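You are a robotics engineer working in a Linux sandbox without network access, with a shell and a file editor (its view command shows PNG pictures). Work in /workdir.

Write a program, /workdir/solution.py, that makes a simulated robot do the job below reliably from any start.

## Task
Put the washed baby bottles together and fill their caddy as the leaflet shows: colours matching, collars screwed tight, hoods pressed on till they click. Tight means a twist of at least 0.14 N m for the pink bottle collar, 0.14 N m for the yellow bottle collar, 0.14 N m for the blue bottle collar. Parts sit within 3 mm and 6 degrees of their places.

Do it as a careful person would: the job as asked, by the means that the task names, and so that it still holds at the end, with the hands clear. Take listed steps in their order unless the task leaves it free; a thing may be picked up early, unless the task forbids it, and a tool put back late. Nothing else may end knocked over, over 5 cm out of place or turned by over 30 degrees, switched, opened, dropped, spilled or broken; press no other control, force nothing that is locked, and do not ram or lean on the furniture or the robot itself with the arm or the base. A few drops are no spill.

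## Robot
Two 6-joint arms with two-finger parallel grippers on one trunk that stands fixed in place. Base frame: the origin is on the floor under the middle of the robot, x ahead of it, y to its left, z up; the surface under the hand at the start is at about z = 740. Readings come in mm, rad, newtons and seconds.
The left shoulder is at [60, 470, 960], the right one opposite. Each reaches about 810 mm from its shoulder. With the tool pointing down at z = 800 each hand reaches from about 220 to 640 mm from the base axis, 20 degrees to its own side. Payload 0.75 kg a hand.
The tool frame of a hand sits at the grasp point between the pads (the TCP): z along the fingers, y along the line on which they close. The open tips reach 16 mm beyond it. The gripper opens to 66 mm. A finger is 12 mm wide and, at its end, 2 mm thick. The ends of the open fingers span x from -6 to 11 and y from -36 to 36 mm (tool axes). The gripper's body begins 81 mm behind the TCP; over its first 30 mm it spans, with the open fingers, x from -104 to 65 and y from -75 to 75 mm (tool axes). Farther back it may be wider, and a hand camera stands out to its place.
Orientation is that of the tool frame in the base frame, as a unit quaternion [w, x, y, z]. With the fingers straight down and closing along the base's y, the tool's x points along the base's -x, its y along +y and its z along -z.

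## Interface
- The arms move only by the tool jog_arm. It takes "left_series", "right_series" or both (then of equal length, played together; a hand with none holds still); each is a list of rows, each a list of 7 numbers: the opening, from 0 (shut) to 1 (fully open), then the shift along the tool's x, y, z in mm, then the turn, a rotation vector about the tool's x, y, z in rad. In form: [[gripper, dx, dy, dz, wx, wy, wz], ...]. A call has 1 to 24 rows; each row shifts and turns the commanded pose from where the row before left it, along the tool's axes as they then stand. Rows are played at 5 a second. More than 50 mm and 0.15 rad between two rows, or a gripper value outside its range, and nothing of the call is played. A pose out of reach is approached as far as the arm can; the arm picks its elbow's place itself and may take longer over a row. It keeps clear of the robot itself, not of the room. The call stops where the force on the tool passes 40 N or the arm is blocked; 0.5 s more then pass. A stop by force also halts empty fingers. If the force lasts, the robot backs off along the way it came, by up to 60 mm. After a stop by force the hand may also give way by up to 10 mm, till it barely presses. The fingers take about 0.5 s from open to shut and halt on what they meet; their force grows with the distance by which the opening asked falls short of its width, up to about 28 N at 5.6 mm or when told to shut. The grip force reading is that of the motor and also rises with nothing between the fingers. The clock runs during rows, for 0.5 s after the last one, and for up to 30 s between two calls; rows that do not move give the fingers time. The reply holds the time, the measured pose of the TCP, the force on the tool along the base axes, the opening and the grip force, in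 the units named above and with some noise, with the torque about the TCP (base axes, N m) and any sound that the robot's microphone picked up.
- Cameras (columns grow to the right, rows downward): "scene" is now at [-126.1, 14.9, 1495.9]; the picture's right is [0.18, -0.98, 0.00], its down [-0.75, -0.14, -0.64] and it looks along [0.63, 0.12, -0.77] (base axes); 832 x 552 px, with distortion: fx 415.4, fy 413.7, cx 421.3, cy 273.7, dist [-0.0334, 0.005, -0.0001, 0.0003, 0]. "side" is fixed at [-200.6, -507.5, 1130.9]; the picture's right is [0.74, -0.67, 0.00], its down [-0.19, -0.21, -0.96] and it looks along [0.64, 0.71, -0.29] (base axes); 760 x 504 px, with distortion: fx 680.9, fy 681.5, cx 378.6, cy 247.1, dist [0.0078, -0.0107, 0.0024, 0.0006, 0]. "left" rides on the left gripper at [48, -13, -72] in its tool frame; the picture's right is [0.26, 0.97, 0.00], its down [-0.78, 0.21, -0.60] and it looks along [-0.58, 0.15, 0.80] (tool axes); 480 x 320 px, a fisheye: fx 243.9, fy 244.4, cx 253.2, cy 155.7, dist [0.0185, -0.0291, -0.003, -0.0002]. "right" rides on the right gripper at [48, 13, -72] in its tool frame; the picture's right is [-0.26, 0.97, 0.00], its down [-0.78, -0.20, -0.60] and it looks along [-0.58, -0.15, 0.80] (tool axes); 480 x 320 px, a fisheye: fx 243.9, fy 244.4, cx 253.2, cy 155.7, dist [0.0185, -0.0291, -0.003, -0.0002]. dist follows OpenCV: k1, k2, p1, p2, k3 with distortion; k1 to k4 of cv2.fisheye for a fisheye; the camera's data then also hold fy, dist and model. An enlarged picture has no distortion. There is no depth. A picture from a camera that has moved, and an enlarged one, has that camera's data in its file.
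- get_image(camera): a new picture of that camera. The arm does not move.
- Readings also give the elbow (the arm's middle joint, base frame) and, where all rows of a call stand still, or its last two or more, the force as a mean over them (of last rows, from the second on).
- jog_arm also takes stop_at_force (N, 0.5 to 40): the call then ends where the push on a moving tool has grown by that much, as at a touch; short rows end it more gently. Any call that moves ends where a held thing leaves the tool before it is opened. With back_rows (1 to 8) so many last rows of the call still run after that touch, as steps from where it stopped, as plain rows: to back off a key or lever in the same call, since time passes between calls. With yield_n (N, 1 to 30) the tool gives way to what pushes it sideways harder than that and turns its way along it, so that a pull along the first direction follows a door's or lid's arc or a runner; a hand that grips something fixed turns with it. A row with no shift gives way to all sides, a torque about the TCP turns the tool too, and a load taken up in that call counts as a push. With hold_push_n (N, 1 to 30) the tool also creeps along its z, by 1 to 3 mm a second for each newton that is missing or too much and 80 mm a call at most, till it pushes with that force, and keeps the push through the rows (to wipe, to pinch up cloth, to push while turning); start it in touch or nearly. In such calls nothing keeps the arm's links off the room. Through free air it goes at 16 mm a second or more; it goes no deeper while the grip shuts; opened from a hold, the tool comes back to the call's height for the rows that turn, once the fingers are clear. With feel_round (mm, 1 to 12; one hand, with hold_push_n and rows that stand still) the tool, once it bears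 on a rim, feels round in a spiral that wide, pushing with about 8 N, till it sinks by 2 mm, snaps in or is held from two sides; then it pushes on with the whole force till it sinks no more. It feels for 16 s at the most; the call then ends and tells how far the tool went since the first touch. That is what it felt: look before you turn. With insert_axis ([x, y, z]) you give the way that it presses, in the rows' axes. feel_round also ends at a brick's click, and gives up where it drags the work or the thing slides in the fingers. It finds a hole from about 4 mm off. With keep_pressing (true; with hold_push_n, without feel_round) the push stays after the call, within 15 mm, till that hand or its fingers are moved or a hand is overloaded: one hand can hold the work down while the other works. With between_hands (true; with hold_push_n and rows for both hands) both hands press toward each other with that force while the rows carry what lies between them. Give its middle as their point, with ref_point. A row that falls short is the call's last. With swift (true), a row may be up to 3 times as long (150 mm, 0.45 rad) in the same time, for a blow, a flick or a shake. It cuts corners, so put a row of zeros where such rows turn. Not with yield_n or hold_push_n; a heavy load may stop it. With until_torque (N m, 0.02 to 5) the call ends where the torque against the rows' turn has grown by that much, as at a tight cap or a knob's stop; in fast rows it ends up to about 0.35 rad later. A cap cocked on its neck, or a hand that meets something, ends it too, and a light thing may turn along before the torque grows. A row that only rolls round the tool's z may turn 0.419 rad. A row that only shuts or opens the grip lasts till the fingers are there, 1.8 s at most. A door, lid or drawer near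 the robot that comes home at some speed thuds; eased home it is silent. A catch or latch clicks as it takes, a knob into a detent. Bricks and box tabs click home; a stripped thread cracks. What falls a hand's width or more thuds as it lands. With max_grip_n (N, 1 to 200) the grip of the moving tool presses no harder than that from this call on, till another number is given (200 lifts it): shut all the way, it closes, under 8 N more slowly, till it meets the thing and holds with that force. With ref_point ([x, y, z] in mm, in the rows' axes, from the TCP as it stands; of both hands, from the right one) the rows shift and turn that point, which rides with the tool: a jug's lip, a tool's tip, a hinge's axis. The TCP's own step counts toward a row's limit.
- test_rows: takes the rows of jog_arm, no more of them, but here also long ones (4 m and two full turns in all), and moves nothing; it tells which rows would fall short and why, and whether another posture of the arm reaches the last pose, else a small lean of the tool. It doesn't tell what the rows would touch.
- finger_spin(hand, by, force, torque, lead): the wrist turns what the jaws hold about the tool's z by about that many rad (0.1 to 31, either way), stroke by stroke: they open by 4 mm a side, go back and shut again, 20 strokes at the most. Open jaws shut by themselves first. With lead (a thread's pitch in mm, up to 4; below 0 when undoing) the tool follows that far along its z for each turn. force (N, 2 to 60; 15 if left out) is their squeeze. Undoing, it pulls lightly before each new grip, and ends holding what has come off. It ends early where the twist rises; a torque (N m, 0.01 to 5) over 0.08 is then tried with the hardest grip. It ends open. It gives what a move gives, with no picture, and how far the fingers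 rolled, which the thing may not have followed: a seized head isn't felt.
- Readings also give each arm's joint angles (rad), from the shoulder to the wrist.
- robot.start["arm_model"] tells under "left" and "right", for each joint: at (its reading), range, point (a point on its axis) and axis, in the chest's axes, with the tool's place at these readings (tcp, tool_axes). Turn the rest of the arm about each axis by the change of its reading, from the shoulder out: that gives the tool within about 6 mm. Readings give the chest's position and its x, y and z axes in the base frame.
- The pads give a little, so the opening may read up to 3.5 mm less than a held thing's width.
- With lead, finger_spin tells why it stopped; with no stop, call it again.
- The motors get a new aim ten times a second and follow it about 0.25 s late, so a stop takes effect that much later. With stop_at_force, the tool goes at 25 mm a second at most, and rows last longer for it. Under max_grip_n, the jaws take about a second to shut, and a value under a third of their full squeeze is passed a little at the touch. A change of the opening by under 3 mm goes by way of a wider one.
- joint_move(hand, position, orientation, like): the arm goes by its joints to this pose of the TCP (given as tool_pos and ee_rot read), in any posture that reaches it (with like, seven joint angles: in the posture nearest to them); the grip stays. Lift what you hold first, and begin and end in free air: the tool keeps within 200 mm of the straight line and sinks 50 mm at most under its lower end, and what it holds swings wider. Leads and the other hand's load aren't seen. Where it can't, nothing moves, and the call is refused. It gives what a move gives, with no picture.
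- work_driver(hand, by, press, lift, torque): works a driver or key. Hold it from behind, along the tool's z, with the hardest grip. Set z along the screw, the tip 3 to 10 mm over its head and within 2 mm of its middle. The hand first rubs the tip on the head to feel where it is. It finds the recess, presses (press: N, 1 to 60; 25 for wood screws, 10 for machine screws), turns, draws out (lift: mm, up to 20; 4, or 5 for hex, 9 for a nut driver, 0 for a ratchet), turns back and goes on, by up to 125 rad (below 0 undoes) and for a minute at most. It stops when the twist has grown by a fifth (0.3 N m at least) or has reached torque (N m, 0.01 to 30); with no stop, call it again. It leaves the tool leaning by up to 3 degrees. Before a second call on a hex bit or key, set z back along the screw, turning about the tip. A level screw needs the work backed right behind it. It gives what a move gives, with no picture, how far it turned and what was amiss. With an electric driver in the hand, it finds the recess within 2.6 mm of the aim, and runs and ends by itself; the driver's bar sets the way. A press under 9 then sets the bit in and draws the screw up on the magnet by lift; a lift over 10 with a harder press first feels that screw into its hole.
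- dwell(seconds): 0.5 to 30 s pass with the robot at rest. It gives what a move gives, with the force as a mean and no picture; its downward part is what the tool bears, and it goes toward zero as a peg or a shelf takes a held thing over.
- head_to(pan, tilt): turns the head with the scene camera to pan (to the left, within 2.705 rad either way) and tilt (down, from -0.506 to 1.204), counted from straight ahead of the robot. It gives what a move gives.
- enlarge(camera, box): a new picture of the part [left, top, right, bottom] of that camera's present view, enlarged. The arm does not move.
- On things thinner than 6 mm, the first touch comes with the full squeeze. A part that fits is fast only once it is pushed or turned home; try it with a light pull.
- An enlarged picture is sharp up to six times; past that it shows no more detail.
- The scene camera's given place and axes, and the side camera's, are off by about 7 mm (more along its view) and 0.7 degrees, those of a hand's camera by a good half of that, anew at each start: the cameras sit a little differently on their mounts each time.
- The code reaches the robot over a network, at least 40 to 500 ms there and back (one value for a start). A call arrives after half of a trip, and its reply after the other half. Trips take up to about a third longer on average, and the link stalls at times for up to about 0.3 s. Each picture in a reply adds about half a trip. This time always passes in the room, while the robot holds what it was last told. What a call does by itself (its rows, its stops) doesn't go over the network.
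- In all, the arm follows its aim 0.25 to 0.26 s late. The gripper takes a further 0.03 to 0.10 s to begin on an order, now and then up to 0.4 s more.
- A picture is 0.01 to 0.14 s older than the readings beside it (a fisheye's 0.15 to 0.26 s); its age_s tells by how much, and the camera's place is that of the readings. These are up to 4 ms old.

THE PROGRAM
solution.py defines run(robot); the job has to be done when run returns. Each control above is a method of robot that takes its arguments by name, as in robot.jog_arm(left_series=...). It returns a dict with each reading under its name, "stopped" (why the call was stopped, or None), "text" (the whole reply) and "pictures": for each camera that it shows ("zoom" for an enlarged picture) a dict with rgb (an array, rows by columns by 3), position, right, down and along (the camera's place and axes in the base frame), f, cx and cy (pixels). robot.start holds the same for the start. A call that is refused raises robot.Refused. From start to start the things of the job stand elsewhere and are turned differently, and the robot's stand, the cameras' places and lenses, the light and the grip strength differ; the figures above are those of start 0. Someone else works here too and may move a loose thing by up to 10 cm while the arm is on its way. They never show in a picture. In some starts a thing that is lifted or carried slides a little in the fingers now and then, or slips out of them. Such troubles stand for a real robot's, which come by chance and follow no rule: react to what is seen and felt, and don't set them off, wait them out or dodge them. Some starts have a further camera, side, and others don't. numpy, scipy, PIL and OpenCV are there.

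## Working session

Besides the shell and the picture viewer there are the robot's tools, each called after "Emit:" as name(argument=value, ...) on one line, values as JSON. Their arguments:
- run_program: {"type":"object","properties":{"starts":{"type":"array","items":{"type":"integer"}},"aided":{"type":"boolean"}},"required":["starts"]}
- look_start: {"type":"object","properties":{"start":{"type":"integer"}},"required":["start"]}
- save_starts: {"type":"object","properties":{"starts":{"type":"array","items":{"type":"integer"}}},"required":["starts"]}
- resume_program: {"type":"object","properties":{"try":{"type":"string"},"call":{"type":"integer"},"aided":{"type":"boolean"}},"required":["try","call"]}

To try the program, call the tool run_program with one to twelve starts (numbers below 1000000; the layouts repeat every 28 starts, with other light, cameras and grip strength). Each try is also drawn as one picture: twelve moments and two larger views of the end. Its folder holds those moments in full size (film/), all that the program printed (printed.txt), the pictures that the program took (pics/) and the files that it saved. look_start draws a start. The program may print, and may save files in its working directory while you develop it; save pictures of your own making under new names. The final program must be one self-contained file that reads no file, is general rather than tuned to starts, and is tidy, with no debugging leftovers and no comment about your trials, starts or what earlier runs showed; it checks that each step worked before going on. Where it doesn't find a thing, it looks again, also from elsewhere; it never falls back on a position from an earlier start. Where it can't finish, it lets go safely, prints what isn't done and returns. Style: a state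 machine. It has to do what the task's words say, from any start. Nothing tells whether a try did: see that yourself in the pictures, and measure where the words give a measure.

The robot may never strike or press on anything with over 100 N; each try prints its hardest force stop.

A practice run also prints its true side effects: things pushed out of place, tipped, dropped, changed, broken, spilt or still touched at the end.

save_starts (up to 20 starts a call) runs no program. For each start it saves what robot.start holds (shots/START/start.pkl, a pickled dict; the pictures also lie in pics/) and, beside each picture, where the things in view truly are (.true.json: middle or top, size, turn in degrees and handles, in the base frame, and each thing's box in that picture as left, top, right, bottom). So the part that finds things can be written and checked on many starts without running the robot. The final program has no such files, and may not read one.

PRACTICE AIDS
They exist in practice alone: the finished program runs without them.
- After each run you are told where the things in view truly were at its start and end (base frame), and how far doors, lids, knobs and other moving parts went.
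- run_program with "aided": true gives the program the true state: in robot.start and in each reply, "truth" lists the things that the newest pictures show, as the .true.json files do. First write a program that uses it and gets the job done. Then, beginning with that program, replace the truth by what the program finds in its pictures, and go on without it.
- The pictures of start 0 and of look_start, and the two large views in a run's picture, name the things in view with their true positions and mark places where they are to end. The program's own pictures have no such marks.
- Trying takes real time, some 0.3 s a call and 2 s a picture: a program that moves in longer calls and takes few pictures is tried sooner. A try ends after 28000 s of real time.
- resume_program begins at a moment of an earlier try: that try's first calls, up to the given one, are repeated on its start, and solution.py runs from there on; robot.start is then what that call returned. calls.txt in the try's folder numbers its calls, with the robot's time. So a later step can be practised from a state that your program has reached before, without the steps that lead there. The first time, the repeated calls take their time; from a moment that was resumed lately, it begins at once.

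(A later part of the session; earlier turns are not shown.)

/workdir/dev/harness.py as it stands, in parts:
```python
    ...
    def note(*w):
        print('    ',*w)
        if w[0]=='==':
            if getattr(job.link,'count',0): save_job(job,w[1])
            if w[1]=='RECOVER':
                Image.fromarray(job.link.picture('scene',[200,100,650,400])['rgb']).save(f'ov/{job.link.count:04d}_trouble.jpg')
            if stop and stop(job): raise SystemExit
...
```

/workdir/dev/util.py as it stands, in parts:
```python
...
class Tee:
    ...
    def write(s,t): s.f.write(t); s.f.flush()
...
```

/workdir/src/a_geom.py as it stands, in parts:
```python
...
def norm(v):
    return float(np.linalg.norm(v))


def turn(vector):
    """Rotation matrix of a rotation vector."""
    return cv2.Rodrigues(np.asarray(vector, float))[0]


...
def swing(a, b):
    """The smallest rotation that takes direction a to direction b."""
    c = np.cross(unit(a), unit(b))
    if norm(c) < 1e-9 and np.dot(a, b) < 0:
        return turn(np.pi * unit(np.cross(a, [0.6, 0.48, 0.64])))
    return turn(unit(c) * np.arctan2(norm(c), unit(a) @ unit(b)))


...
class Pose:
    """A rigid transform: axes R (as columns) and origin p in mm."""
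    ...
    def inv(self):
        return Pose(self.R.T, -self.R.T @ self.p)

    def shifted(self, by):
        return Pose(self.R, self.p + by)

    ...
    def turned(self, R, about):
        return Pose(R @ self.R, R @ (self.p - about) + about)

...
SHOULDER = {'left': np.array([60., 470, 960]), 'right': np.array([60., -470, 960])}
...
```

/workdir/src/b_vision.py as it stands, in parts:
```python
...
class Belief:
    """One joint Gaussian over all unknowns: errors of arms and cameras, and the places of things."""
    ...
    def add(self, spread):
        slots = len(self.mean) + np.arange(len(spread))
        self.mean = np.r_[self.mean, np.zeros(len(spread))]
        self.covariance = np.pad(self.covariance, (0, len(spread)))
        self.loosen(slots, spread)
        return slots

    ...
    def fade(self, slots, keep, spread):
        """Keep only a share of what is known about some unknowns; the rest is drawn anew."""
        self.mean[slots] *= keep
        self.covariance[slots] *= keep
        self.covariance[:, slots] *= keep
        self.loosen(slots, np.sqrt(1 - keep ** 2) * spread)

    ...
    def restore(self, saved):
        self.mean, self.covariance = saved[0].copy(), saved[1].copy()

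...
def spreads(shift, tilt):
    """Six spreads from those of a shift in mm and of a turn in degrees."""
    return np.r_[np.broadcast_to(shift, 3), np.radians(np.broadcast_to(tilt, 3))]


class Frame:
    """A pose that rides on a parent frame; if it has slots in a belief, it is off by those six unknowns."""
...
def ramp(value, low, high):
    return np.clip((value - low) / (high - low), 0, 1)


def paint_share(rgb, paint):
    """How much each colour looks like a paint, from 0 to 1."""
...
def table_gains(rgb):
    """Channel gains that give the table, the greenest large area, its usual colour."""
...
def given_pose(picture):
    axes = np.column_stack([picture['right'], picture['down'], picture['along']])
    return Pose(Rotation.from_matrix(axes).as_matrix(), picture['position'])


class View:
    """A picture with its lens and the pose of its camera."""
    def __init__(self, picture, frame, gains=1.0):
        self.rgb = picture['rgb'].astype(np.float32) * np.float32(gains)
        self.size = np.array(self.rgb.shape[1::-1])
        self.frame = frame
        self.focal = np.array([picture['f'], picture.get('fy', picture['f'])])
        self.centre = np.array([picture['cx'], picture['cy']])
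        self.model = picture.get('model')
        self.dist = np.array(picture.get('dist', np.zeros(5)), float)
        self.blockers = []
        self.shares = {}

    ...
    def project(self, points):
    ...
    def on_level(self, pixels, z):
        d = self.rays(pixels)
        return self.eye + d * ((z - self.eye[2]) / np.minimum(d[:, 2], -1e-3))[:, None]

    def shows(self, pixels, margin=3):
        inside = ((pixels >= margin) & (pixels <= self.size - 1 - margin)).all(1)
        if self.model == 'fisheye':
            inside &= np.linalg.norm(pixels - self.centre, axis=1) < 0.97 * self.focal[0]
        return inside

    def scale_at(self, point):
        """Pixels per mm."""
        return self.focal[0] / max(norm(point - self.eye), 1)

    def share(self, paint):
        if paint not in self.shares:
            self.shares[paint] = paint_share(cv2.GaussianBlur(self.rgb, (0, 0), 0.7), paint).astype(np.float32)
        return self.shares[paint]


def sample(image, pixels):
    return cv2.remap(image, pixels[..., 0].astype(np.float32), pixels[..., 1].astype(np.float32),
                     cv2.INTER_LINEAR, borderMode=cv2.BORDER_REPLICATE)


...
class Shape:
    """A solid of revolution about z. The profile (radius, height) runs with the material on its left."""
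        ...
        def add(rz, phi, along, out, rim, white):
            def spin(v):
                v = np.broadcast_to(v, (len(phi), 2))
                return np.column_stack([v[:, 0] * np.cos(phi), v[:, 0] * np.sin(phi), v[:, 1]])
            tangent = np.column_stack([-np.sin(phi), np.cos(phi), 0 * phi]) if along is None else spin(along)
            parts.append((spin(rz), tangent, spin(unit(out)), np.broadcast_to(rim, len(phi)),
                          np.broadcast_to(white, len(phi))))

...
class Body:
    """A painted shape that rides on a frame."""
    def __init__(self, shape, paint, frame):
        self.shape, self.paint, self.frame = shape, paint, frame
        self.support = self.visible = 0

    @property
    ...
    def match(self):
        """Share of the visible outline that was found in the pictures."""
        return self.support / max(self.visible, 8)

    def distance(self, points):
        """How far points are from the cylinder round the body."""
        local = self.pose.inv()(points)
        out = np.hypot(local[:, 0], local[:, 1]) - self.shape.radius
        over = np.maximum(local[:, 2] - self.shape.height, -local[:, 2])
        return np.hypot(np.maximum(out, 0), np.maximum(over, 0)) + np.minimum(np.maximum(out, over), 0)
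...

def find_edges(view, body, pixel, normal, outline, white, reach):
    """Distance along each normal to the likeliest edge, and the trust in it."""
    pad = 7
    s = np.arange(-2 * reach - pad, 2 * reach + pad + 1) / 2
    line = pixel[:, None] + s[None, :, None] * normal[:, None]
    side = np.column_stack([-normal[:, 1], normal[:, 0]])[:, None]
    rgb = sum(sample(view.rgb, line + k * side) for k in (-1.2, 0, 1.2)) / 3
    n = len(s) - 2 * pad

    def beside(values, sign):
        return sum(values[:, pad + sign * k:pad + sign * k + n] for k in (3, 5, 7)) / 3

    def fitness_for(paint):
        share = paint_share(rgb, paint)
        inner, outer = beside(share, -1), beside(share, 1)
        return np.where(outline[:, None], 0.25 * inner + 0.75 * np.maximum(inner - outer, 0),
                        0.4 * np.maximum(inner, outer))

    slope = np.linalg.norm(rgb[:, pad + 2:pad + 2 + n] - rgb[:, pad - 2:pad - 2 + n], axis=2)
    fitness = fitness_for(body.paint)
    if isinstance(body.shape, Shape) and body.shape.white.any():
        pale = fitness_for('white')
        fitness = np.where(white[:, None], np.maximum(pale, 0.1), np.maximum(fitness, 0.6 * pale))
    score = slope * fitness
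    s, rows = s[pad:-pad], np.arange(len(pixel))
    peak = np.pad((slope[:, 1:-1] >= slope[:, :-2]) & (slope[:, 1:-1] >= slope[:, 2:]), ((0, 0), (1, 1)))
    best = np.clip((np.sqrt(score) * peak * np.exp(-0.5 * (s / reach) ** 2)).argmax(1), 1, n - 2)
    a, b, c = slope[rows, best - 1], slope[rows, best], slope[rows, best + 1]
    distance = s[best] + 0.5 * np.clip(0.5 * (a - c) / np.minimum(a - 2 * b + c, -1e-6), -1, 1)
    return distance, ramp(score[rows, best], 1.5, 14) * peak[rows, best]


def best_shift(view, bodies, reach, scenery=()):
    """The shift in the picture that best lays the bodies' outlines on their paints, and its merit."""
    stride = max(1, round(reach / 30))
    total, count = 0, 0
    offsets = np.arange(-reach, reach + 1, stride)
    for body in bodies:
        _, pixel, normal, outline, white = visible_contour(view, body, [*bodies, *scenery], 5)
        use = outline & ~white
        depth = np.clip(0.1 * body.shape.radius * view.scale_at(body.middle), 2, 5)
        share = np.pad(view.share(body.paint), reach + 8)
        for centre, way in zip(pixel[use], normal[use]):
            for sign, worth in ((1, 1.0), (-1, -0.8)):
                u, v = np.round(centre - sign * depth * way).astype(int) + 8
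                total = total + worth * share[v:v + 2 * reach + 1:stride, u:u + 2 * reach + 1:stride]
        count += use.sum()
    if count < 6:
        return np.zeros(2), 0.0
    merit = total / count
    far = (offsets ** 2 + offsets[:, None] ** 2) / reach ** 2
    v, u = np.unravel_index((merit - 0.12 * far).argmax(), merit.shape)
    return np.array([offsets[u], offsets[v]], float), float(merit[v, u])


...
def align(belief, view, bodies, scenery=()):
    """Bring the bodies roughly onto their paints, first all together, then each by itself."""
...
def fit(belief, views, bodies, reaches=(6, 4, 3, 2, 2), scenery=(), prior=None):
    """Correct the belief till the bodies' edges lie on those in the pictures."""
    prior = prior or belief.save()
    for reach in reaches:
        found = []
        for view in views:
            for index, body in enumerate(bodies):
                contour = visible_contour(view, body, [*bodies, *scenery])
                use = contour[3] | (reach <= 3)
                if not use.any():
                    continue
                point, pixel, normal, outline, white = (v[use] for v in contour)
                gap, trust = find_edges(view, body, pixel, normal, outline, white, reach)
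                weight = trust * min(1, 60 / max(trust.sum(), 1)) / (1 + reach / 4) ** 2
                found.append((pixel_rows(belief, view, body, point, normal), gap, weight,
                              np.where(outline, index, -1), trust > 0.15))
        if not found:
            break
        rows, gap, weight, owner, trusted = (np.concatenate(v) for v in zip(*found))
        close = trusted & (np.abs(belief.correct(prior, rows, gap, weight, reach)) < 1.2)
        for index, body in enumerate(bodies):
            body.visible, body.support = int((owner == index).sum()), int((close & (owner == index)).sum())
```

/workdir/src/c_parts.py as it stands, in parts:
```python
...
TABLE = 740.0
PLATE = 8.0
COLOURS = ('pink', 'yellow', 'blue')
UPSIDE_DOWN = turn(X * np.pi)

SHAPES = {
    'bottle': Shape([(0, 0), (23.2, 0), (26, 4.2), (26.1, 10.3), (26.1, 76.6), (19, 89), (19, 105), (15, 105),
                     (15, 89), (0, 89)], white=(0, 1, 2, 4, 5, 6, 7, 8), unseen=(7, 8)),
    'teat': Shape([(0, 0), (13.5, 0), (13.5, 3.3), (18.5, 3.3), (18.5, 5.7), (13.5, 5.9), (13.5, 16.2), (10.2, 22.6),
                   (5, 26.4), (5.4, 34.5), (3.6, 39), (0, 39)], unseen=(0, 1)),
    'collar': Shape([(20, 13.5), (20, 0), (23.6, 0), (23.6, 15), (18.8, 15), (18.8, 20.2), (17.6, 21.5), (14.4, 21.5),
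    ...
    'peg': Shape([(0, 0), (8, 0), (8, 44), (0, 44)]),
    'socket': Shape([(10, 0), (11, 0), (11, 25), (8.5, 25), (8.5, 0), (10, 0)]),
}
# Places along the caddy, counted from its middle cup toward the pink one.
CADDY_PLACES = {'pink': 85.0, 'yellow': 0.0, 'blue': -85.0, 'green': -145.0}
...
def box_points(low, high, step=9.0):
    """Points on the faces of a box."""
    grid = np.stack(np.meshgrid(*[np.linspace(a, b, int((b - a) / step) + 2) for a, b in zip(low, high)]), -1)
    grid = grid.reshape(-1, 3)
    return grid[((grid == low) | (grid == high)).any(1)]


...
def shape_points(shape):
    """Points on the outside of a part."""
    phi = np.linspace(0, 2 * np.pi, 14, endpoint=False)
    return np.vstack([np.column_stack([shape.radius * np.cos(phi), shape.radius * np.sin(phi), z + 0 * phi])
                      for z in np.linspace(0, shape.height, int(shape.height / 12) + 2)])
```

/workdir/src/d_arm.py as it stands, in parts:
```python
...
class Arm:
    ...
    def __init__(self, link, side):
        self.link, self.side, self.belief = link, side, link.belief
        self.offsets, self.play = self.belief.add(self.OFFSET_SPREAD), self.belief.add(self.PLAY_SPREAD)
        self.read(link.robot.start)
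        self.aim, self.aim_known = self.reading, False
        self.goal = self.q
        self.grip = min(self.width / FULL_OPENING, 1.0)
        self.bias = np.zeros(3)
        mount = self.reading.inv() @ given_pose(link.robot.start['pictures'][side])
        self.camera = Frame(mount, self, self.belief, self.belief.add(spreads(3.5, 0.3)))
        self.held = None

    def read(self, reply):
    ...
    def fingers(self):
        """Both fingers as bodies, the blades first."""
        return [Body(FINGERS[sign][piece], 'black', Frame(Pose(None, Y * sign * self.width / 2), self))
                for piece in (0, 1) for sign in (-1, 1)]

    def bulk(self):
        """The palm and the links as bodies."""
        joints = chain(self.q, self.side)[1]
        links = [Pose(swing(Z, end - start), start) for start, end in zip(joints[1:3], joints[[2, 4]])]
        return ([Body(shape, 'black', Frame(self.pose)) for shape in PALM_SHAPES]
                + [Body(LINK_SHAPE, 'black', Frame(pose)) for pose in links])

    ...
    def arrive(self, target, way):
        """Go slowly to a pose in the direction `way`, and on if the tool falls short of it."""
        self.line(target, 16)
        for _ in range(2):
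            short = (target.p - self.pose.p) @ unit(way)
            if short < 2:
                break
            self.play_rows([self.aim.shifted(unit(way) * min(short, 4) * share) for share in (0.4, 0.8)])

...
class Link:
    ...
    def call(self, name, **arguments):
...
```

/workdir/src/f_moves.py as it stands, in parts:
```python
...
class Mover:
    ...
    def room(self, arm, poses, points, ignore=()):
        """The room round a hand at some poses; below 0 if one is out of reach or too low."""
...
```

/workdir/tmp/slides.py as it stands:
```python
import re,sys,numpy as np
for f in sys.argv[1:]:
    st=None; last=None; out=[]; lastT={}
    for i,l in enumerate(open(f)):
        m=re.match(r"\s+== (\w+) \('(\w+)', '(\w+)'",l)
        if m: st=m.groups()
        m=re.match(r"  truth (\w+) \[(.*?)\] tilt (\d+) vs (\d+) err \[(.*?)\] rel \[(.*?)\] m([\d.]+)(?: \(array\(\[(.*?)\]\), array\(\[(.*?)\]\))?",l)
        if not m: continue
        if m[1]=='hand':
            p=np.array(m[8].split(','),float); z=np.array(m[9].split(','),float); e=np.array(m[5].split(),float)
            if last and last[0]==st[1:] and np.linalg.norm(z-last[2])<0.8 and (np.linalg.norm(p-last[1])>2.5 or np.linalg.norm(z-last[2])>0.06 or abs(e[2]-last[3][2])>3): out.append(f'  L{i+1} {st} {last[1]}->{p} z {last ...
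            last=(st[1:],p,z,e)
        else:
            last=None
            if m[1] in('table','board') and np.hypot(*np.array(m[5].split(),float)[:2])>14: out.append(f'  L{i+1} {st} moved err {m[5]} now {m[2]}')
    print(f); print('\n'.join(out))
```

```bash
cd /workdir; for s in 46 47 51 35 36 39 41 43 45 29 32 33; do python3 - $s <<'E'
import re,sys
L=open(f'runs/019_start{sys.argv[1]}/log.txt').read()
for blk in re.split(r"== SCREW",L)[1:]:
    blk=blk.split('== CHOOSE')[0]
    o=[]
    for l in blk.split('\n'):
        m=re.match(r"\s+turned ([\d.]+) (\S+) \[(.*?)\]",l)
        if m: o.append(f'run{m[1]}:M{m[2]},z{m[3].split()[2]}')
        m=re.match(r"\s+collar at (\S+) \[(.*?)\] turned grip (\S+) \[(.*?)\]",l)
        if m: o.append(f'G{m[3]}(dz{m[4].split()[2]})')
        m=re.match(r"\s+turned twist (\S+) (\S+) \[(.*?)\] (\S+)",l)
        if m: o.append(f'TW{m[1]}:M{m[2]},z{m[3].split()[2]}{"*" if m[4]!="None" else ""}')
    print(sys.argv[1],' '.join(o))
E
done
```

```text
46 run12.18:M-0.02,z116.9 G35.5(dz2.9) run7.86:M0.08,z130.1 G35.9(dz2.1) run2.45:M0.12,z129.3 TW0.45:M-0.07,z127.9*
46 run12.18:M0.06,z120.1 G36.3(dz2.3) run7.85:M0.03,z129.8 G36.1(dz2.5) run2.44:M0.08,z130.7 TW0.73:M-0.02,z128.3*
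47 run12.18:M0.07,z119.8 G35.8(dz2.2) run7.86:M0.05,z129.6 G35.8(dz1.2) run2.46:M0.07,z128. TW1.18:M-0.04,z127.9*
47 run12.18:M0.05,z118.8 G36.5(dz0.9) run7.86:M0.04,z129.4 G36.2(dz2.3) run2.47:M0.08,z129.7 TW0.71:M-0.02,z128.4*
47 run12.18:M0.0,z119.3 G36.2(dz1.5) run7.85:M0.05,z129.7 G36.5(dz1.5) run2.45:M0.05,z128.6 TW2.02:M0.29,z127.4 G36.2(dz0.8) TW-2.62:M-0.08,z128.3*
51 run12.18:M0.08,z115.6 G35.6(dz2.2) run7.83:M0.05,z129.2 G36.4(dz2.8) run2.44:M0.08,z130.2 TW0.37:M-0.07,z128.2*
51 run12.18:M0.03,z118.5 G36.0(dz3.2) run7.83:M0.06,z130.3 G36.0(dz3.) run2.43:M-0.01,z130.7 TW0.91:M-0.02,z127.7*
51 run12.18:M0.0,z118.6 G36.0(dz1.5) run7.84:M0.09,z129.1 G36.4(dz1.5) run2.44:M0.11,z128.6 TW0.6:M0.03,z126.4*
35 run12.18:M0.07,z119.8 G35.3(dz1.1) run7.87:M0.03,z129.7 G36.1(dz1.2) run2.47:M0.04,z128.9 TW1.11:M-0.1,z127.6*
35 run12.18:M0.05,z120.1 G36.1(dz1.8) run7.87:M0.03,z129.5 G36.5(dz3.6) run2.47:M0.04,z130.8 TW0.88:M-0.04,z129.2*
35 run12.18:M0.01,z116.7 G35.3(dz1.3) run7.87:M-0.0,z128.9 G36.1(dz1.6) run2.47:M0.06,z129.1 TW0.81:M0.01,z127.4*
36 run12.18:M-0.01,z119. G40.5(dz1.1) run7.89:M0.06,z129.3 G36.0(dz1.7) run2.49:M0.07,z129.3 TW1.49:M-0.12,z128.*
36 run12.18:M0.07,z119. G46.8(dz-1.7) run7.89:M0.08,z124.9 G35.7(dz1.6) run2.49:M0.01,z128.1 TW1.17:M-0.07,z127.4*
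36 run12.18:M0.02,z120. G35.4(dz1.4) run7.88:M0.07,z130. G36.0(dz2.2) run2.48:M0.05,z129. TW0.78:M-0.05,z126.8*
39 run12.18:M0.03,z116.2 G36.3(dz1.9) run7.88:M-0.0,z130.6 G36.3(dz3.1) run2.48:M0.01,z130.1 TW0.7:M-0.09,z127.4*
39 run12.18:M0.05,z119.9 G35.9(dz1.9) run7.88:M0.02,z129.8 G36.3(dz2.3) run2.48:M-0.03,z130.5 TW1.37:M-0.1,z127.8*
39 run12.18:M0.05,z117.9 G36.3(dz2.1) run7.87:M0.03,z129.9 G35.9(dz1.8) run2.47:M0.01,z127.8 TW0.71:M-0.08,z126.*
41 run12.18:M-0.0,z118.4 G36.1(dz0.9) run7.84:M0.03,z130.1 G36.1(dz2.7) run2.43:M0.01,z130.4 TW1.47:M-0.11,z128.2*
41 run12.18:M0.06,z119.7 G45.4(dz0.3) run7.85:M0.07,z126. G36.1(dz0.4) run2.44:M0.02,z128.1 TW0.52:M-0.08,z128.1*
41 run12.18:M0.06,z119.8 G35.3(dz1.7) run7.84:M0.04,z130. G36.1(dz0.8) run2.45:M0.11,z128.6 TW1.16:M-0.02,z127.2*
43 run12.18:M0.0,z116.1 G36.3(dz1.5) run7.83:M0.08,z129. G35.9(dz1.5) run2.43:M0.06,z129.8 TW1.04:M-0.1,z127.5*
43 run12.18:M0.07,z118.1 G36.3(dz2.3) run7.85:M0.09,z129.2 G35.5(dz2.8) run2.45:M0.06,z129.5 TW1.21:M-0.06,z127.6*
45 run12.18:M0.01,z119. G36.3(dz2.) run7.85:M0.04,z129.7 G35.4(dz1.8) run2.45:M0.09,z129.1 TW0.61:M-0.04,z127.*
45 run12.18:M0.07,z116.1 G23.1(dz6.8) run7.86:M0.09,z139.7 G45.3(dz-0.2) run2.46:M0.05,z127.6 G36.0(dz2.5) TW-0.42:M0.07,z129.4 TW1.89:M0.02,z128. G36.3(dz2.4) TW-0.74:M-0.09,z127.6*
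45 run12.18:M0.0,z118.8 G36.3(dz2.6) run7.85:M0.05,z130.8 G35.7(dz2.) run2.44:M0.1,z129.6 TW1.01:M-0.1,z126.9*
29 run12.18:M-0.02,z118.5 G35.9(dz1.9) run7.9:M0.02,z129.6 G36.3(dz2.4) run2.5:M0.04,z129.2 TW0.45:M-0.04,z128.*
29 run12.18:M0.06,z119.4 G36.3(dz1.4) run7.9:M0.03,z129.1 G35.5(dz1.7) run2.5:M0.05,z129. TW2.07:M0.25,z126.6 G35.5(dz2.1) TW-2.54:M-0.06,z127.2*
29 run12.18:M0.11,z118.6 G36.3(dz2.1) run7.9:M0.06,z130. G35.9(dz2.1) run2.5:M0.08,z129. TW1.1:M-0.1,z126.8*
32 run12.18:M0.11,z120.8 G36.3(dz0.8) run7.85:M0.04,z128.2 G35.6(dz1.5) run2.45:M0.02,z128.9 TW0.85:M-0.07,z127.3*
32 run12.18:M0.04,z119.8 G40.3(dz0.4) run7.86:M0.04,z128.1 G36.0(dz2.6) run2.46:M-0.03,z129.5 TW0.63:M-0.05,z128.2*
32 run12.18:M-0.02,z120. G36.3(dz0.3) run7.85:M0.08,z128. G35.6(dz2.3) run2.45:M0.07,z129. TW0.4:M-0.0,z127.6*
33 run12.18:M0.03,z117.2 G35.2(dz3.1) run7.76:M-0.03,z130.3 G35.8(dz2.) run2.35:M0.02,z129.8 TW0.61:M-0.08,z128.9*
33 run12.18:M0.01,z118.8 G35.8(dz0.6) run7.77:M0.01,z128.9 G36.2(dz2.5) run2.36:M0.06,z130.5 TW1.9:M-0.04,z128.7*
33 run12.18:M0.06,z118.9 G36.2(dz2.1) run7.76:M0.03,z129.9 G36.0(dz2.8) run2.36:M0.01,z129.6 TW0.48:M-0.04,z127.6*
```

```bash
cd /workdir; n=$(grep -n 'turned grip 23.1' runs/019_start45/log.txt | cut -d: -f1); sed -n $((n-12)),$((n+12))p runs/019_start45/log.txt | cut -c1-170; grep -h -o -E '\| *heard[^|]*|heard[^|]*' runs/019*/log.txt | sort | uniq -c | head; grep -h -o -E 'stopped in row [0-9]+ \([a-z ]+\): [a-z ]{10,40}' runs/019*/log.txt | sed -E 's/row [0-9]+/row/' | sort | uniq -c
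```

```text
   #352 t658 jog_a l n20 {'hold_push_n': 5, 'until_torque': 0.3} p[495.8 114.3 864.8] w45.6 g31.3 F[ 5.5 -5.  11.4] Mz0.08  
     turned 12.18 0.07 [  1.5   0.  116.1]
   #353 t659 joint l n0  p[494.7 114.4 865. ] w45.6 g30.9 F[ 3.7 -3.2 -0.1] Mz0.01  
   #354 t661 jog_a l n3  p[493.4 115.5 865.3] w57.6 g0.1 F[ 0.   0.4 -1.2] Mz-0.01  
   #355 t667 jog_a l n24  p[492.8 112.7 901.1] w57.6 g0.1 F[-5.   5.  -3.2] Mz-0.03  
   #356 t670 jog_a l n16  p[494.3 111.3 905.9] w57.6 g0.0 F[11.4 -9.5  1.9] Mz0.0  
  look357 0.8s ycup0.8 bcup0.6 ybot0.6 bbot1.0 ycol1.0 bcol1.0 otea1.0 otea1.0 otea0.7 gtub1.0
  truth caddy [494.0, 111.0, 858.0] tilt 0 vs 1 err [-0.7  4.9  0.5] rel [ 0.2 -0.5  0.6] m0.98  ('yaws', [-119.0, -27.0])
   #358 t674 jog_a l n5  p[493.2 112.3 889.2] w57.6 g0.1 F[11.5 -9.5  1.3] Mz0.01  
   #359 t675 jog_a l n2  p[493.7 113.2 886.2] w57.6 g0.1 F[ 9.  -7.7  1.5] Mz0.03  
   #360 t676 jog_a l n2  p[494.3 112.5 886.1] w57.6 g0.1 F[ 2.2 -2.7  1.6] Mz0.01  
   #361 t678 jog_a l n4  p[493.8 112.1 886.6] w23.1 g33.1 F[-1.6  0.9  1.2] Mz-0.02  
     collar at 98.7 [-0.   0.1 99. ] turned grip 23.1 [ 0.5 -3.6  6.8]
   #362 t685 jog_a l n24 {'hold_push_n': 5, 'until_torque': 0.3} p[497.4 114.1 888.5] w21.0 g32.9 F[-1.5  0.9  9.4] Mz0.09  
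     turned 7.86 0.09 [  3.7  -1.4 139.7]
   #363 t686 joint l n0  p[494.1 117.4 889.8] w20.4 g32.8 F[-13.3  11.2  -1.1] Mz-0.05  
   #364 t687 jog_a l n3  p[494.3 117.6 887.1] w58.5 g0.1 F[-0.6  0.6  0.4] Mz-0.01  
   #365 t693 jog_a l n24  p[492.6 113.4 896.8] w58.5 g0.0 F[ 4.6 -4.  -3.2] Mz0.0  
   #366 t697 jog_a l n16  p[492.4 113.7 896.1] w58.5 g0.1 F[ 0.9 -1.4 -3.1] Mz-0.02  
  look367 0.7s ycup0.7 bcup0.7 ybot0.6 bbot0.5 ycol1.0 bcol0.9 otea1.0 otea1.0 otea0.7 gtub0.7
  truth caddy [496.0, 111.0, 858.0] tilt 0 vs 1 err [-1.2  5.4 -1.2] rel [-0.1 -0.5 -1.1] m0.89  ('yaws', [-50.0, 42.0])
   #368 t700 jog_a l n5  p[494.  113.5 879.3] w58.5 g0.1 F[-10.6   8.9  -1.6] Mz-0.04  
   #369 t702 jog_a l n4  p[495.4 114.9 877.8] w45.3 g33.3 F[ 9.1 -7.3  4.3] Mz0.02  
     collar at 96.2 [ 0.2  0.1 97.3] turned grip 45.3 [ 1.  -1.3 -0.2]
   #370 t705 jog_a l n12 {'hold_push_n': 5, 'until_torque': 0.3} p[496.  115.  876.4] w45.3 g33.2 F[ 4.6 -4.  10.3] Mz0.06  
     30 heard: snap
    102 stopped in row (left hand): the torque grew by the amount asked
```

```bash
cd /workdir; cp -r src tmp/src_v1
python3 - <<'E'
import re
def sub(f,a,b,n=1):
    s=open(f).read(); assert s.count(a)>=1,(f,a); open(f,'w').write(s.replace(a,b) if n==0 else s.replace(a,b,n))
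f='src/b_vision.py'
sub(f,"""        self.rgb = picture['rgb'].astype(np.float32) * np.float32(gains)
""","""        raw = picture['rgb'].astype(np.float32)
        clipped, balanced = ramp(raw, 246, 253), raw * np.float32(gains)
        self.rgb = balanced + clipped * (balanced.max(-1, keepdims=True) - balanced)
        self.glare, self.blank = clipped.max(-1), clipped.min(-1)
""")
sub(f,"""        self.support = self.visible = 0
""","""        self.support = self.visible = self.blind = 0
""")
sub(f,"""        return self.support / max(self.visible, 8)
""","""        return self.support / max(self.visible, 8)

    @property
    def agreement(self):
        \"\"\"The same, leaving out where there is no contrast to be had.\"\"\"
        return self.support / max(self.visible - self.blind, 8)
""")
s=open(f).read()
a=s.index("def find_edges"); b=s.index("def best_shift")
s=s[:a]+'''def find_edges(view, body, pixel, normal, outline, white, reach):
    """Distance along each normal to the likeliest edge, the trust in it, and whether both sides look alike."""
    pad = 7
    s = np.arange(-2 * reach - pad, 2 * reach + pad + 1) / 2
    line = pixel[:, None] + s[None, :, None] * normal[:, None]
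    side = np.column_stack([-normal[:, 1], normal[:, 0]])[:, None]
    rgb = sum(sample(view.rgb, line + k * side) for k in (-1.2, 0, 1.2)) / 3
    n = len(s) - 2 * pad

    def beside(values, sign):
        return sum(values[:, pad + sign * k:pad + sign * k + n] for k in (3, 5, 7)) / 3

    def fitness_of(share):
        inner, outer = beside(share, -1), beside(share, 1)
        return np.where(outline[:, None], 0.25 * inner + 0.75 * np.maximum(inner - outer, 0),
                        0.4 * np.maximum(inner, outer))

    own = paint_share(rgb, body.paint)
    fitness = fitness_of(own)
    if isinstance(body.shape, Shape):
        fitness = np.maximum(fitness, 0.25 * beside(sample(view.glare, line), -1))
        if body.shape.white.any():
            pale = paint_share(rgb, 'white')
            fitness = np.where(white[:, None], np.maximum(fitness_of(pale), 0.1),
                               np.maximum(fitness, 0.6 * fitness_of(pale)))
            own = np.where(white[:, None], pale, own)
    own = np.maximum(own, sample(view.blank, line))
    alike = np.minimum(beside(own, -1), beside(own, 1))[:, n // 2] > 0.5
    slope = np.linalg.norm(rgb[:, pad + 2:pad + 2 + n] - rgb[:, pad - 2:pad - 2 + n], axis=2)
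    score = slope * fitness
    s, rows = s[pad:-pad], np.arange(len(pixel))
    peak = np.pad((slope[:, 1:-1] >= slope[:, :-2]) & (slope[:, 1:-1] >= slope[:, 2:]), ((0, 0), (1, 1)))
    best = np.clip((np.sqrt(score) * peak * np.exp(-0.5 * (s / reach) ** 2)).argmax(1), 1, n - 2)
    a, b, c = slope[rows, best - 1], slope[rows, best], slope[rows, best + 1]
    distance = s[best] + 0.5 * np.clip(0.5 * (a - c) / np.minimum(a - 2 * b + c, -1e-6), -1, 1)
    return distance, ramp(score[rows, best], 1.5, 14) * peak[rows, best], alike


'''+s[b:]
open(f,'w').write(s)
sub(f,"gap, trust = find_edges","gap, trust, alike = find_edges")
sub(f,"np.where(outline, index, -1), trust > 0.15))","np.where(outline, index, -1), trust > 0.15, alike))")
sub(f,"rows, gap, weight, owner, trusted = (","rows, gap, weight, owner, trusted, alike = (")
sub(f,"""            body.visible, body.support = int((owner == index).sum()), int((close & (owner == index)).sum())
""","""            mine = owner == index
            body.visible, body.support, body.blind = mine.sum(), (mine & close).sum(), (mine & alike & ~close).sum()
""")

f='src/c_parts.py'
sub(f,"UPSIDE_DOWN = turn(X * np.pi)\n","")
sub(f,"""    'socket': Shape(""","""    'finished': Shape([(0, 0), (26, 0), (26, 152), (0, 152)]),
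    'socket': Shape(""")
sub(f,"""# Places along the caddy""","""# The height of the middle of a part's paint, and the angles from upright at which it can rest, the best first.
MIDDLES = {'bottle': 45.0, 'teat': 12.0, 'collar': 10.0, 'hood': 21.0, 'brush': 45.0, 'cup': 16.0, 'tube': 15.0}
RESTING_TILTS = {'bottle': (0, 90, 180), 'teat': (0, 114.5), 'collar': (0, 90, 180), 'hood': (0, 91.7, 180),
                 'brush': (90,), 'cup': (), 'tube': ()}
# Places along the caddy""")
f='src/d_arm.py'
sub(f,"""        for _ in range(2):
            short =""","""        for _ in range(4):
            short =""")
E
cat > src/e_world.py <<'E'
from d_arm import *


# ------------------------------------------------------------ finding things

KINDS_BY_PAINT = {'pink': ('bottle', 'cup', 'collar', 'hood'), 'blue': ('bottle', 'cup', 'collar', 'hood'),
                  'yellow': ('bottle', 'cup', 'collar', 'hood', 'teat'), 'green': ('brush', 'tube')}
ON_PLATES = ('bottle', 'brush', 'cup', 'tube')


def resting(kind, degrees, azimuth=0.0, level=TABLE):
    """The pose of a part at rest on a level, at an angle from upright."""
    tilt, (r, z) = np.radians(degrees), SHAPES[kind].profile.T
    return Pose(turn(Z * azimuth) @ turn(Y * tilt), Z * (level + (r * np.sin(tilt) - z * np.cos(tilt)).max()))


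def resting_poses(kind, fallen):
    """Groups of poses in which a part may be found: as it is laid out and, if it may have fallen, all others."""
    groups = [[resting(kind, 180 if kind == 'bottle' else 0, 0, TABLE + PLATE)]] if kind in ON_PLATES else []
    for degrees in RESTING_TILTS[kind] if fallen else () if groups else (0,):
        groups.append([resting(kind, degrees, azimuth) for azimuth in np.radians(range(0, 360 if degrees % 180 else 1, 15))])
    return groups


def covered(view, body, grow=1.15):
    """The pixels that a body covers, as a mask."""
    mask = np.zeros(view.rgb.shape[:2], np.uint8)
    phi = np.linspace(0, 2 * np.pi, 16, endpoint=False)
    rings = [body.pose(np.column_stack([grow * r * np.cos(phi), grow * r * np.sin(phi), z + 0 * phi]))
             for r, z in body.shape.profile]
    for pair in zip(rings, rings[1:]):
        pixels = np.clip(view.project(np.vstack(pair)), -5000, 5000)
        cv2.fillConvexPoly(mask, cv2.convexHull(np.round(pixels).astype(np.int32)), 1)
    return mask


def merit_of(body):
    return body.match * body.support ** 0.25


def trial_fit(view, body, spread, scenery, reach=10):
    """Fit a body by itself, with the camera held fixed."""
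    frame = body.frame
    frame.belief = Belief()
    frame.slots = frame.belief.add(spread)
    fit(frame.belief, [view], [body], (reach, max(reach // 2, 4), 3, 2), scenery)
    return body


def resting_fits(view, pixel, kind, paint, scenery, fallen):
    """Bodies of a kind that rest where a pixel points and that fit the picture."""
    shape, fits = SHAPES[kind], []
    for poses in resting_poses(kind, fallen):
        guesses = []
        for pose in poses:
            middle = pose(Z * MIDDLES[kind])
            spot = view.on_level(pixel, middle[2])[0]
            body, scale = Body(shape, paint, Frame(pose.shifted(spot - middle))), view.scale_at(spot)
            hiding = list(scenery)
            if kind == 'brush' and len(poses) == 1:
                hiding.append(Body(SHAPES['socket'], 'white', Frame(Pose(), body.frame)))
            reach = max(1.2 * shape.radius, 18) if len(poses) == 1 else 0.7 * shape.bound
            shift, merit = best_shift(view, [body], int(np.clip(reach * scale, 5, 150)), hiding)
            body.frame.rest = pose.shifted(view.on_level(pixel + shift, middle[2])[0] - middle)
            guesses.append((merit, body, scale, hiding))
        for merit, body, scale, hiding in sorted(guesses, key=lambda guess: -guess[0])[:5]:
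            if merit > 0.2:
                trial_fit(view, body, spreads((8, 8, 0.3), (0, 0, 10)), hiding, int(np.clip(4 * scale, 4, 10)))
                if body.match > 0.45 and body.support * 3 / scale > 2 * shape.radius:
                    fits.append(body)
    return fits


def within_reach(spot):
    return spot[0] > 200 and min(norm((spot - shoulder)[:2]) for shoulder in SHOULDER.values()) < 780


def detect(view, wanted, known, fallen):
    """Parts of the wanted (kind, paint) in a picture, besides the known bodies: a list of (kind, body)."""
    found = []
    for colour, kinds in KINDS_BY_PAINT.items():
        paints = {kind: 'orange' if kind == 'teat' else colour for kind in kinds}
        kinds = [kind for kind in kinds if (kind, paints[kind]) in wanted]
        if not kinds:
            continue
        mask = (np.max([view.share(paint) for paint in set(paints.values())], axis=0) > 0.5).astype(np.uint8)
        mask = cv2.morphologyEx(mask, cv2.MORPH_CLOSE, np.ones((3, 3), np.uint8))
        for body in known:
            mask &= 1 - covered(view, body)
        attempts = 0
        while attempts < (8 if fallen else 40):
            depth = cv2.distanceTransform(mask, cv2.DIST_L2, 3)
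            v, u = np.unravel_index(depth.argmax(), depth.shape)
            pixel = np.array([u, v], float)
            spot = view.on_level(pixel, TABLE + 25)[0]
            scale = view.scale_at(spot)
            if depth[v, u] < max(2.5 * scale, 1.5):
                break
            cv2.circle(mask, (int(u), int(v)), int(depth[v, u] + 6 * scale) + 1, 0, -1)
            if within_reach(spot):
                attempts += 1
                trials = [(kind, body) for kind in kinds
                          for body in resting_fits(view, pixel, kind, paints[kind], known, fallen)]
                if trials:
                    found.append(max(trials, key=lambda trial: merit_of(trial[1])))
                    mask &= 1 - covered(view, found[-1][1])
    return found


# ------------------------------------------------------------ what is known

IN_HAND = spreads((1.5, 0.5, 1.5), (1, 3, 1))


class Part(Body):
    """A part of the set. Its place is 'lost', 'table', 'hand' or 'caddy'."""

    def __init__(self, kind, paint, belief):
        super().__init__(SHAPES[kind], paint, Frame(Pose(), None, belief, belief.add(np.zeros(6))))
        self.kind, self.place = kind, 'lost'
        self.points = shape_points(self.shape)
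        self.unsure = False
        self.failures = 0

    def __str__(self):
        return self.kind if self.kind in ('teat', 'brush') else f'{self.paint} {self.kind}'

    @property
    def holder(self):
        return self.frame.parent if self.place == 'hand' else None

    @property
    def astray(self):
        """Whether the last picture should have shown the part, and did not."""
        return self.visible - self.blind > 25 and self.agreement < 0.3

    def put(self, place, pose, spread, parent=None):
        """From now on the part is about at this pose, and rides with the parent frame."""
        self.place, self.frame.parent = place, parent
        self.frame.rest = pose if parent is None else parent.pose.inv() @ pose
        self.frame.belief.fade(self.frame.slots, 0.0, spread)

    def loosen(self, shift, tilt=0.0):
        self.frame.belief.loosen(self.frame.slots, spreads(shift, tilt))


class World:
    """The parts, and the looking that keeps their places and the arms' errors up to date."""

    def __init__(self, link):
        self.link, self.belief = link, link.belief
        names = [(kind, colour) for kind in ('cup', 'bottle', 'collar', 'hood') for colour in COLOURS]
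        names += [('teat', 'orange')] * len(COLOURS) + [('tube', 'green'), ('brush', 'green')]
        self.parts = [Part(kind, paint, self.belief) for kind, paint in names]
        self.fixtures = []
        self.caddy = Frame(Pose(), None, self.belief, self.belief.add(np.zeros(6)))
        self.head = self.belief.add(spreads((5, 5, 9), 0.6))
        self.casts = {camera: [] for camera in ('scene', *link.arms)}
        self.overview = None

    def all(self, kind, paint=None):
        return [p for p in self.parts if p.kind == kind and paint in (None, p.paint)]

    def part(self, kind, paint=None):
        return self.all(kind, paint)[0]

    def at(self, place):
        return [p for p in self.parts if p.place == place]

    @property
    def located(self):
        return [p for p in self.parts if p.place != 'lost']

    def clearance(self, points, ignore=(), extra=()):
        """The least distance of points from what stands on the table, as far as 40 mm."""
        low, high = points.min(0), points.max(0)
        gaps = [40.0]
        for body in (*self.located, *self.fixtures, *extra):
            if body not in ignore and not isinstance(body.frame.parent, Arm):
                middle = body.middle
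                if norm(middle - np.clip(middle, low, high)) < body.shape.bound + 40:
                    gaps.append(body.distance(points).min())
        return min(gaps)

    # -- pictures

    def view(self, camera, box=None):
        picture = self.link.picture(camera, box)
        cast = table_gains(picture['rgb'])
        if cast is not None:
            self.casts[camera].append(cast)
        gains = np.median(self.casts[camera], axis=0) if self.casts[camera] else 1.0
        arm = self.link.arms.get(camera)
        frame = arm.camera if arm else Frame(Pose(), Frame(given_pose(picture)), self.belief, self.head)
        view = View(picture, frame, gains)
        for other in self.link.arms.values():
            view.blockers += other.fingers() + ([] if other is arm else other.bulk())
        return view

    def turn_head(self, toward):
        way = toward - given_pose(self.link.robot.start['pictures']['scene']).p
        self.link.call('head_to', pan=float(np.arctan2(way[1], way[0])), tilt=float(np.arctan2(-way[2], norm(way[:2]))))
        self.belief.fade(self.head, 0.97, spreads((5, 5, 9), 0.6))
        self.overview = self.view('scene')

    def close_up(self, low, high):
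        """An enlarged scene picture of a box in the room."""
        pixels = self.overview.project(box_points(low, high, 1000))
        middle, half = (pixels.min(0) + pixels.max(0)) / 2, np.ptp(pixels, axis=0) / 2
        size = self.overview.size
        half = size * np.clip((half / size).max(), 1 / 12, 1 / 2)
        middle = np.clip(middle, half, size - half)
        return self.view('scene', [*(middle - half), *(middle + half)])

    # -- keeping track

    def calibrate_camera(self, arm):
        """Find how a hand camera sits on its mount from the open fingers."""
        view = self.view(arm.side)
        view.blockers = []
        fit(self.belief, [view], arm.fingers()[:2], (25, 18, 12, 8, 5, 3, 2, 2))

    def observe(self, view):
        """Correct the belief by a picture, unless most of what it should show is not there."""
        for part in self.located:
            part.loosen((0.05, 0.05, 0))
            part.visible = part.support = part.blind = 0
        bodies = [p for p in self.located if view.shows(view.project(p.middle), -40)[0]]
        scenery = [*self.fixtures, *self.located]
        prior = align(self.belief, view, bodies, scenery)
        fit(self.belief, [view], bodies, scenery=scenery, prior=prior)
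        if sum(p.astray for p in bodies) > sum(p.match > 0.5 for p in bodies):
            self.belief.restore(prior)

    def refit(self, view, part):
        """Try other ways in which a part may sit where it is, and take one that fits clearly better."""
        others = [body for body in (*self.located, *self.fixtures) if body is not part]
        local, parent = part.frame.local, part.frame.parent
        if part.place == 'table':
            pixel = view.project(part.pose(Z * MIDDLES[part.kind]))[0]
            trials, spread = resting_fits(view, pixel, part.kind, part.paint, others, True), spreads(3, (0, 0, 5))
        else:
            if part.place == 'hand':
                down, spread = parent.pose.R.T @ -Z * [1, 0, 1], IN_HAND
                poses = [local.shifted(slide * down) for slide in (-12, -6, 0, 4, 8, 12, 17, 23)]
                poses += [local.turned(turn(Y * np.radians(tip)), Z * 8).shifted(slide * down)
                          for slide in (0, 8) for tip in (12, -12, 28, -28)]
            else:
                spread = spreads((1.5, 1.5, 2), 4)
                poses = [local.shifted(Z * rise) for rise in (0, 6, 14, 28)]
                poses += [local.turned(turn(0.3 * axis), local.p).shifted(Z * rise)
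                          for axis in (X, Y, -X, -Y) for rise in (5, 14)]
            trials = [trial_fit(view, Body(part.shape, part.paint, Frame(pose, Frame(parent.pose))), 2 * spread, others)
                      for pose in poses]
        best = max(trials, key=merit_of, default=None)
        note('refit', part, round(part.match, 2), best and round(best.match, 2))
        if best and best.match > max(part.match + 0.15, 0.4):
            part.put(part.place, best.pose, spread, parent)
            self.observe(view)

    def survey(self, bands=(450, 170, -110)):
        """Look over the table with the head; what is no longer where it was counts as lost. Gives the pictures."""
        views = [self.close_up((250, y - 170, TABLE), (700, y + 170, TABLE + 60)) for y in bands]
        for view in views:
            self.observe(view)
            if self.caddy_astray():
                self.find_caddy()
                self.observe(view)
            for part in self.at('table'):
                if part.astray:
                    note('astray', part, part.visible, part.blind, part.support)
                    part.place = 'lost'
        return views

    def search(self, views, fallen=True):
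        """Find lost parts in pictures."""
        for _ in range(2):
            wanted = {(p.kind, p.paint) for p in self.at('lost')}
            found = [f for view in views for f in detect(view, wanted, [*self.located, *self.fixtures], fallen)]
            for kind, body in sorted(found, key=lambda f: -merit_of(f[1])):
                free = all(norm((p.middle - body.middle)[:2]) > 0.8 * (p.shape.radius + body.shape.radius)
                           for p in self.located if p.place != 'hand')
                for part in [p for p in self.at('lost') if free and (p.kind, p.paint) == (kind, body.paint)][:1]:
                    part.put('table', body.pose, spreads((30, 30, 3 if fallen else 0.3), (0, 0, 10)))
                    part.unsure = fallen
                    note('found', part, part.middle.round(), part.pose.z.round(2), round(body.match, 2))
                    if kind in ('brush', 'bottle') and not fallen:
                        self.add_fixture(part)
            self.join_cups()
            if not found:
                return
            fit(self.belief, views, self.located, (3, 2, 2), self.fixtures)

    # -- the drying board and the caddy

    def add_fixture(self, part):
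        """Note the peg or the socket that a part stands on."""
        foot = part.pose.inv() @ Pose(None, [*part.pose.p[:2], TABLE + PLATE])
        shape = SHAPES['socket' if part.kind == 'brush' else 'peg']
        self.fixtures.append(Body(shape, 'white', Frame(foot, part.frame)))

    def leave_fixtures(self, part):
        for fixture in self.fixtures:
            if fixture.frame.parent is part.frame:
                fixture.frame = Frame(fixture.pose)

    def join_cups(self):
        """Once two cups are found, tie all of them to the caddy's frame."""
        cups = self.all('cup') + self.all('tube')
        seen = [cup for cup in cups if cup.place == 'table']
        if len(seen) >= 2:
            way, middle = np.polyfit([CADDY_PLACES[cup.paint] for cup in seen], [cup.pose.p for cup in seen], 1)
            self.caddy.rest = Pose(swing(Y, way * [1, 1, 0]), middle)
            self.belief.fade(self.caddy.slots, 0.0, spreads((30, 30, 0.3), (0, 0, 3)))
            for cup in cups:
                pose = self.caddy.pose @ Pose(None, Y * CADDY_PLACES[cup.paint])
                cup.put('caddy', pose, spreads((0.3, 0.6, 0.1), 0), self.caddy)

    def shake_caddy(self):
        """Allow for a small shift of the caddy after it was touched."""
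        self.belief.loosen(self.caddy.slots, spreads((1, 1, 0), (0, 0, 0.3)))

    def caddy_astray(self):
        parts = self.at('caddy')
        return sum(p.astray for p in parts) >= 2 and not any(p.support > 15 and p.match > 0.6 for p in parts)

    def find_caddy(self):
        """Find the caddy anew, with what stands in it."""
        was, trials = self.caddy.pose, []
        view = self.close_up(was.p - [170, 270, 0], was.p + [170, 270, 130])
        self.belief.fade(self.caddy.slots, 0.0, spreads((5, 5, 0.3), (0, 0, 5)))
        for yaw in np.radians(range(-40, 41, 8)):
            self.caddy.rest = was.turned(turn(Z * yaw), was.p)
            shift, merit = best_shift(view, self.at('caddy'), int(125 * view.scale_at(was.p)))
            trials.append((merit, Pose(self.caddy.rest.R, view.on_level(view.project(was.p) + shift, was.p[2])[0])))
        self.caddy.rest = max(trials, key=lambda trial: trial[0])[1]
        self.observe(view)
        note('caddy', self.caddy.pose.p.round())
        if self.caddy_astray():
            self.caddy.rest = was
E
```

```text
(no output)
```

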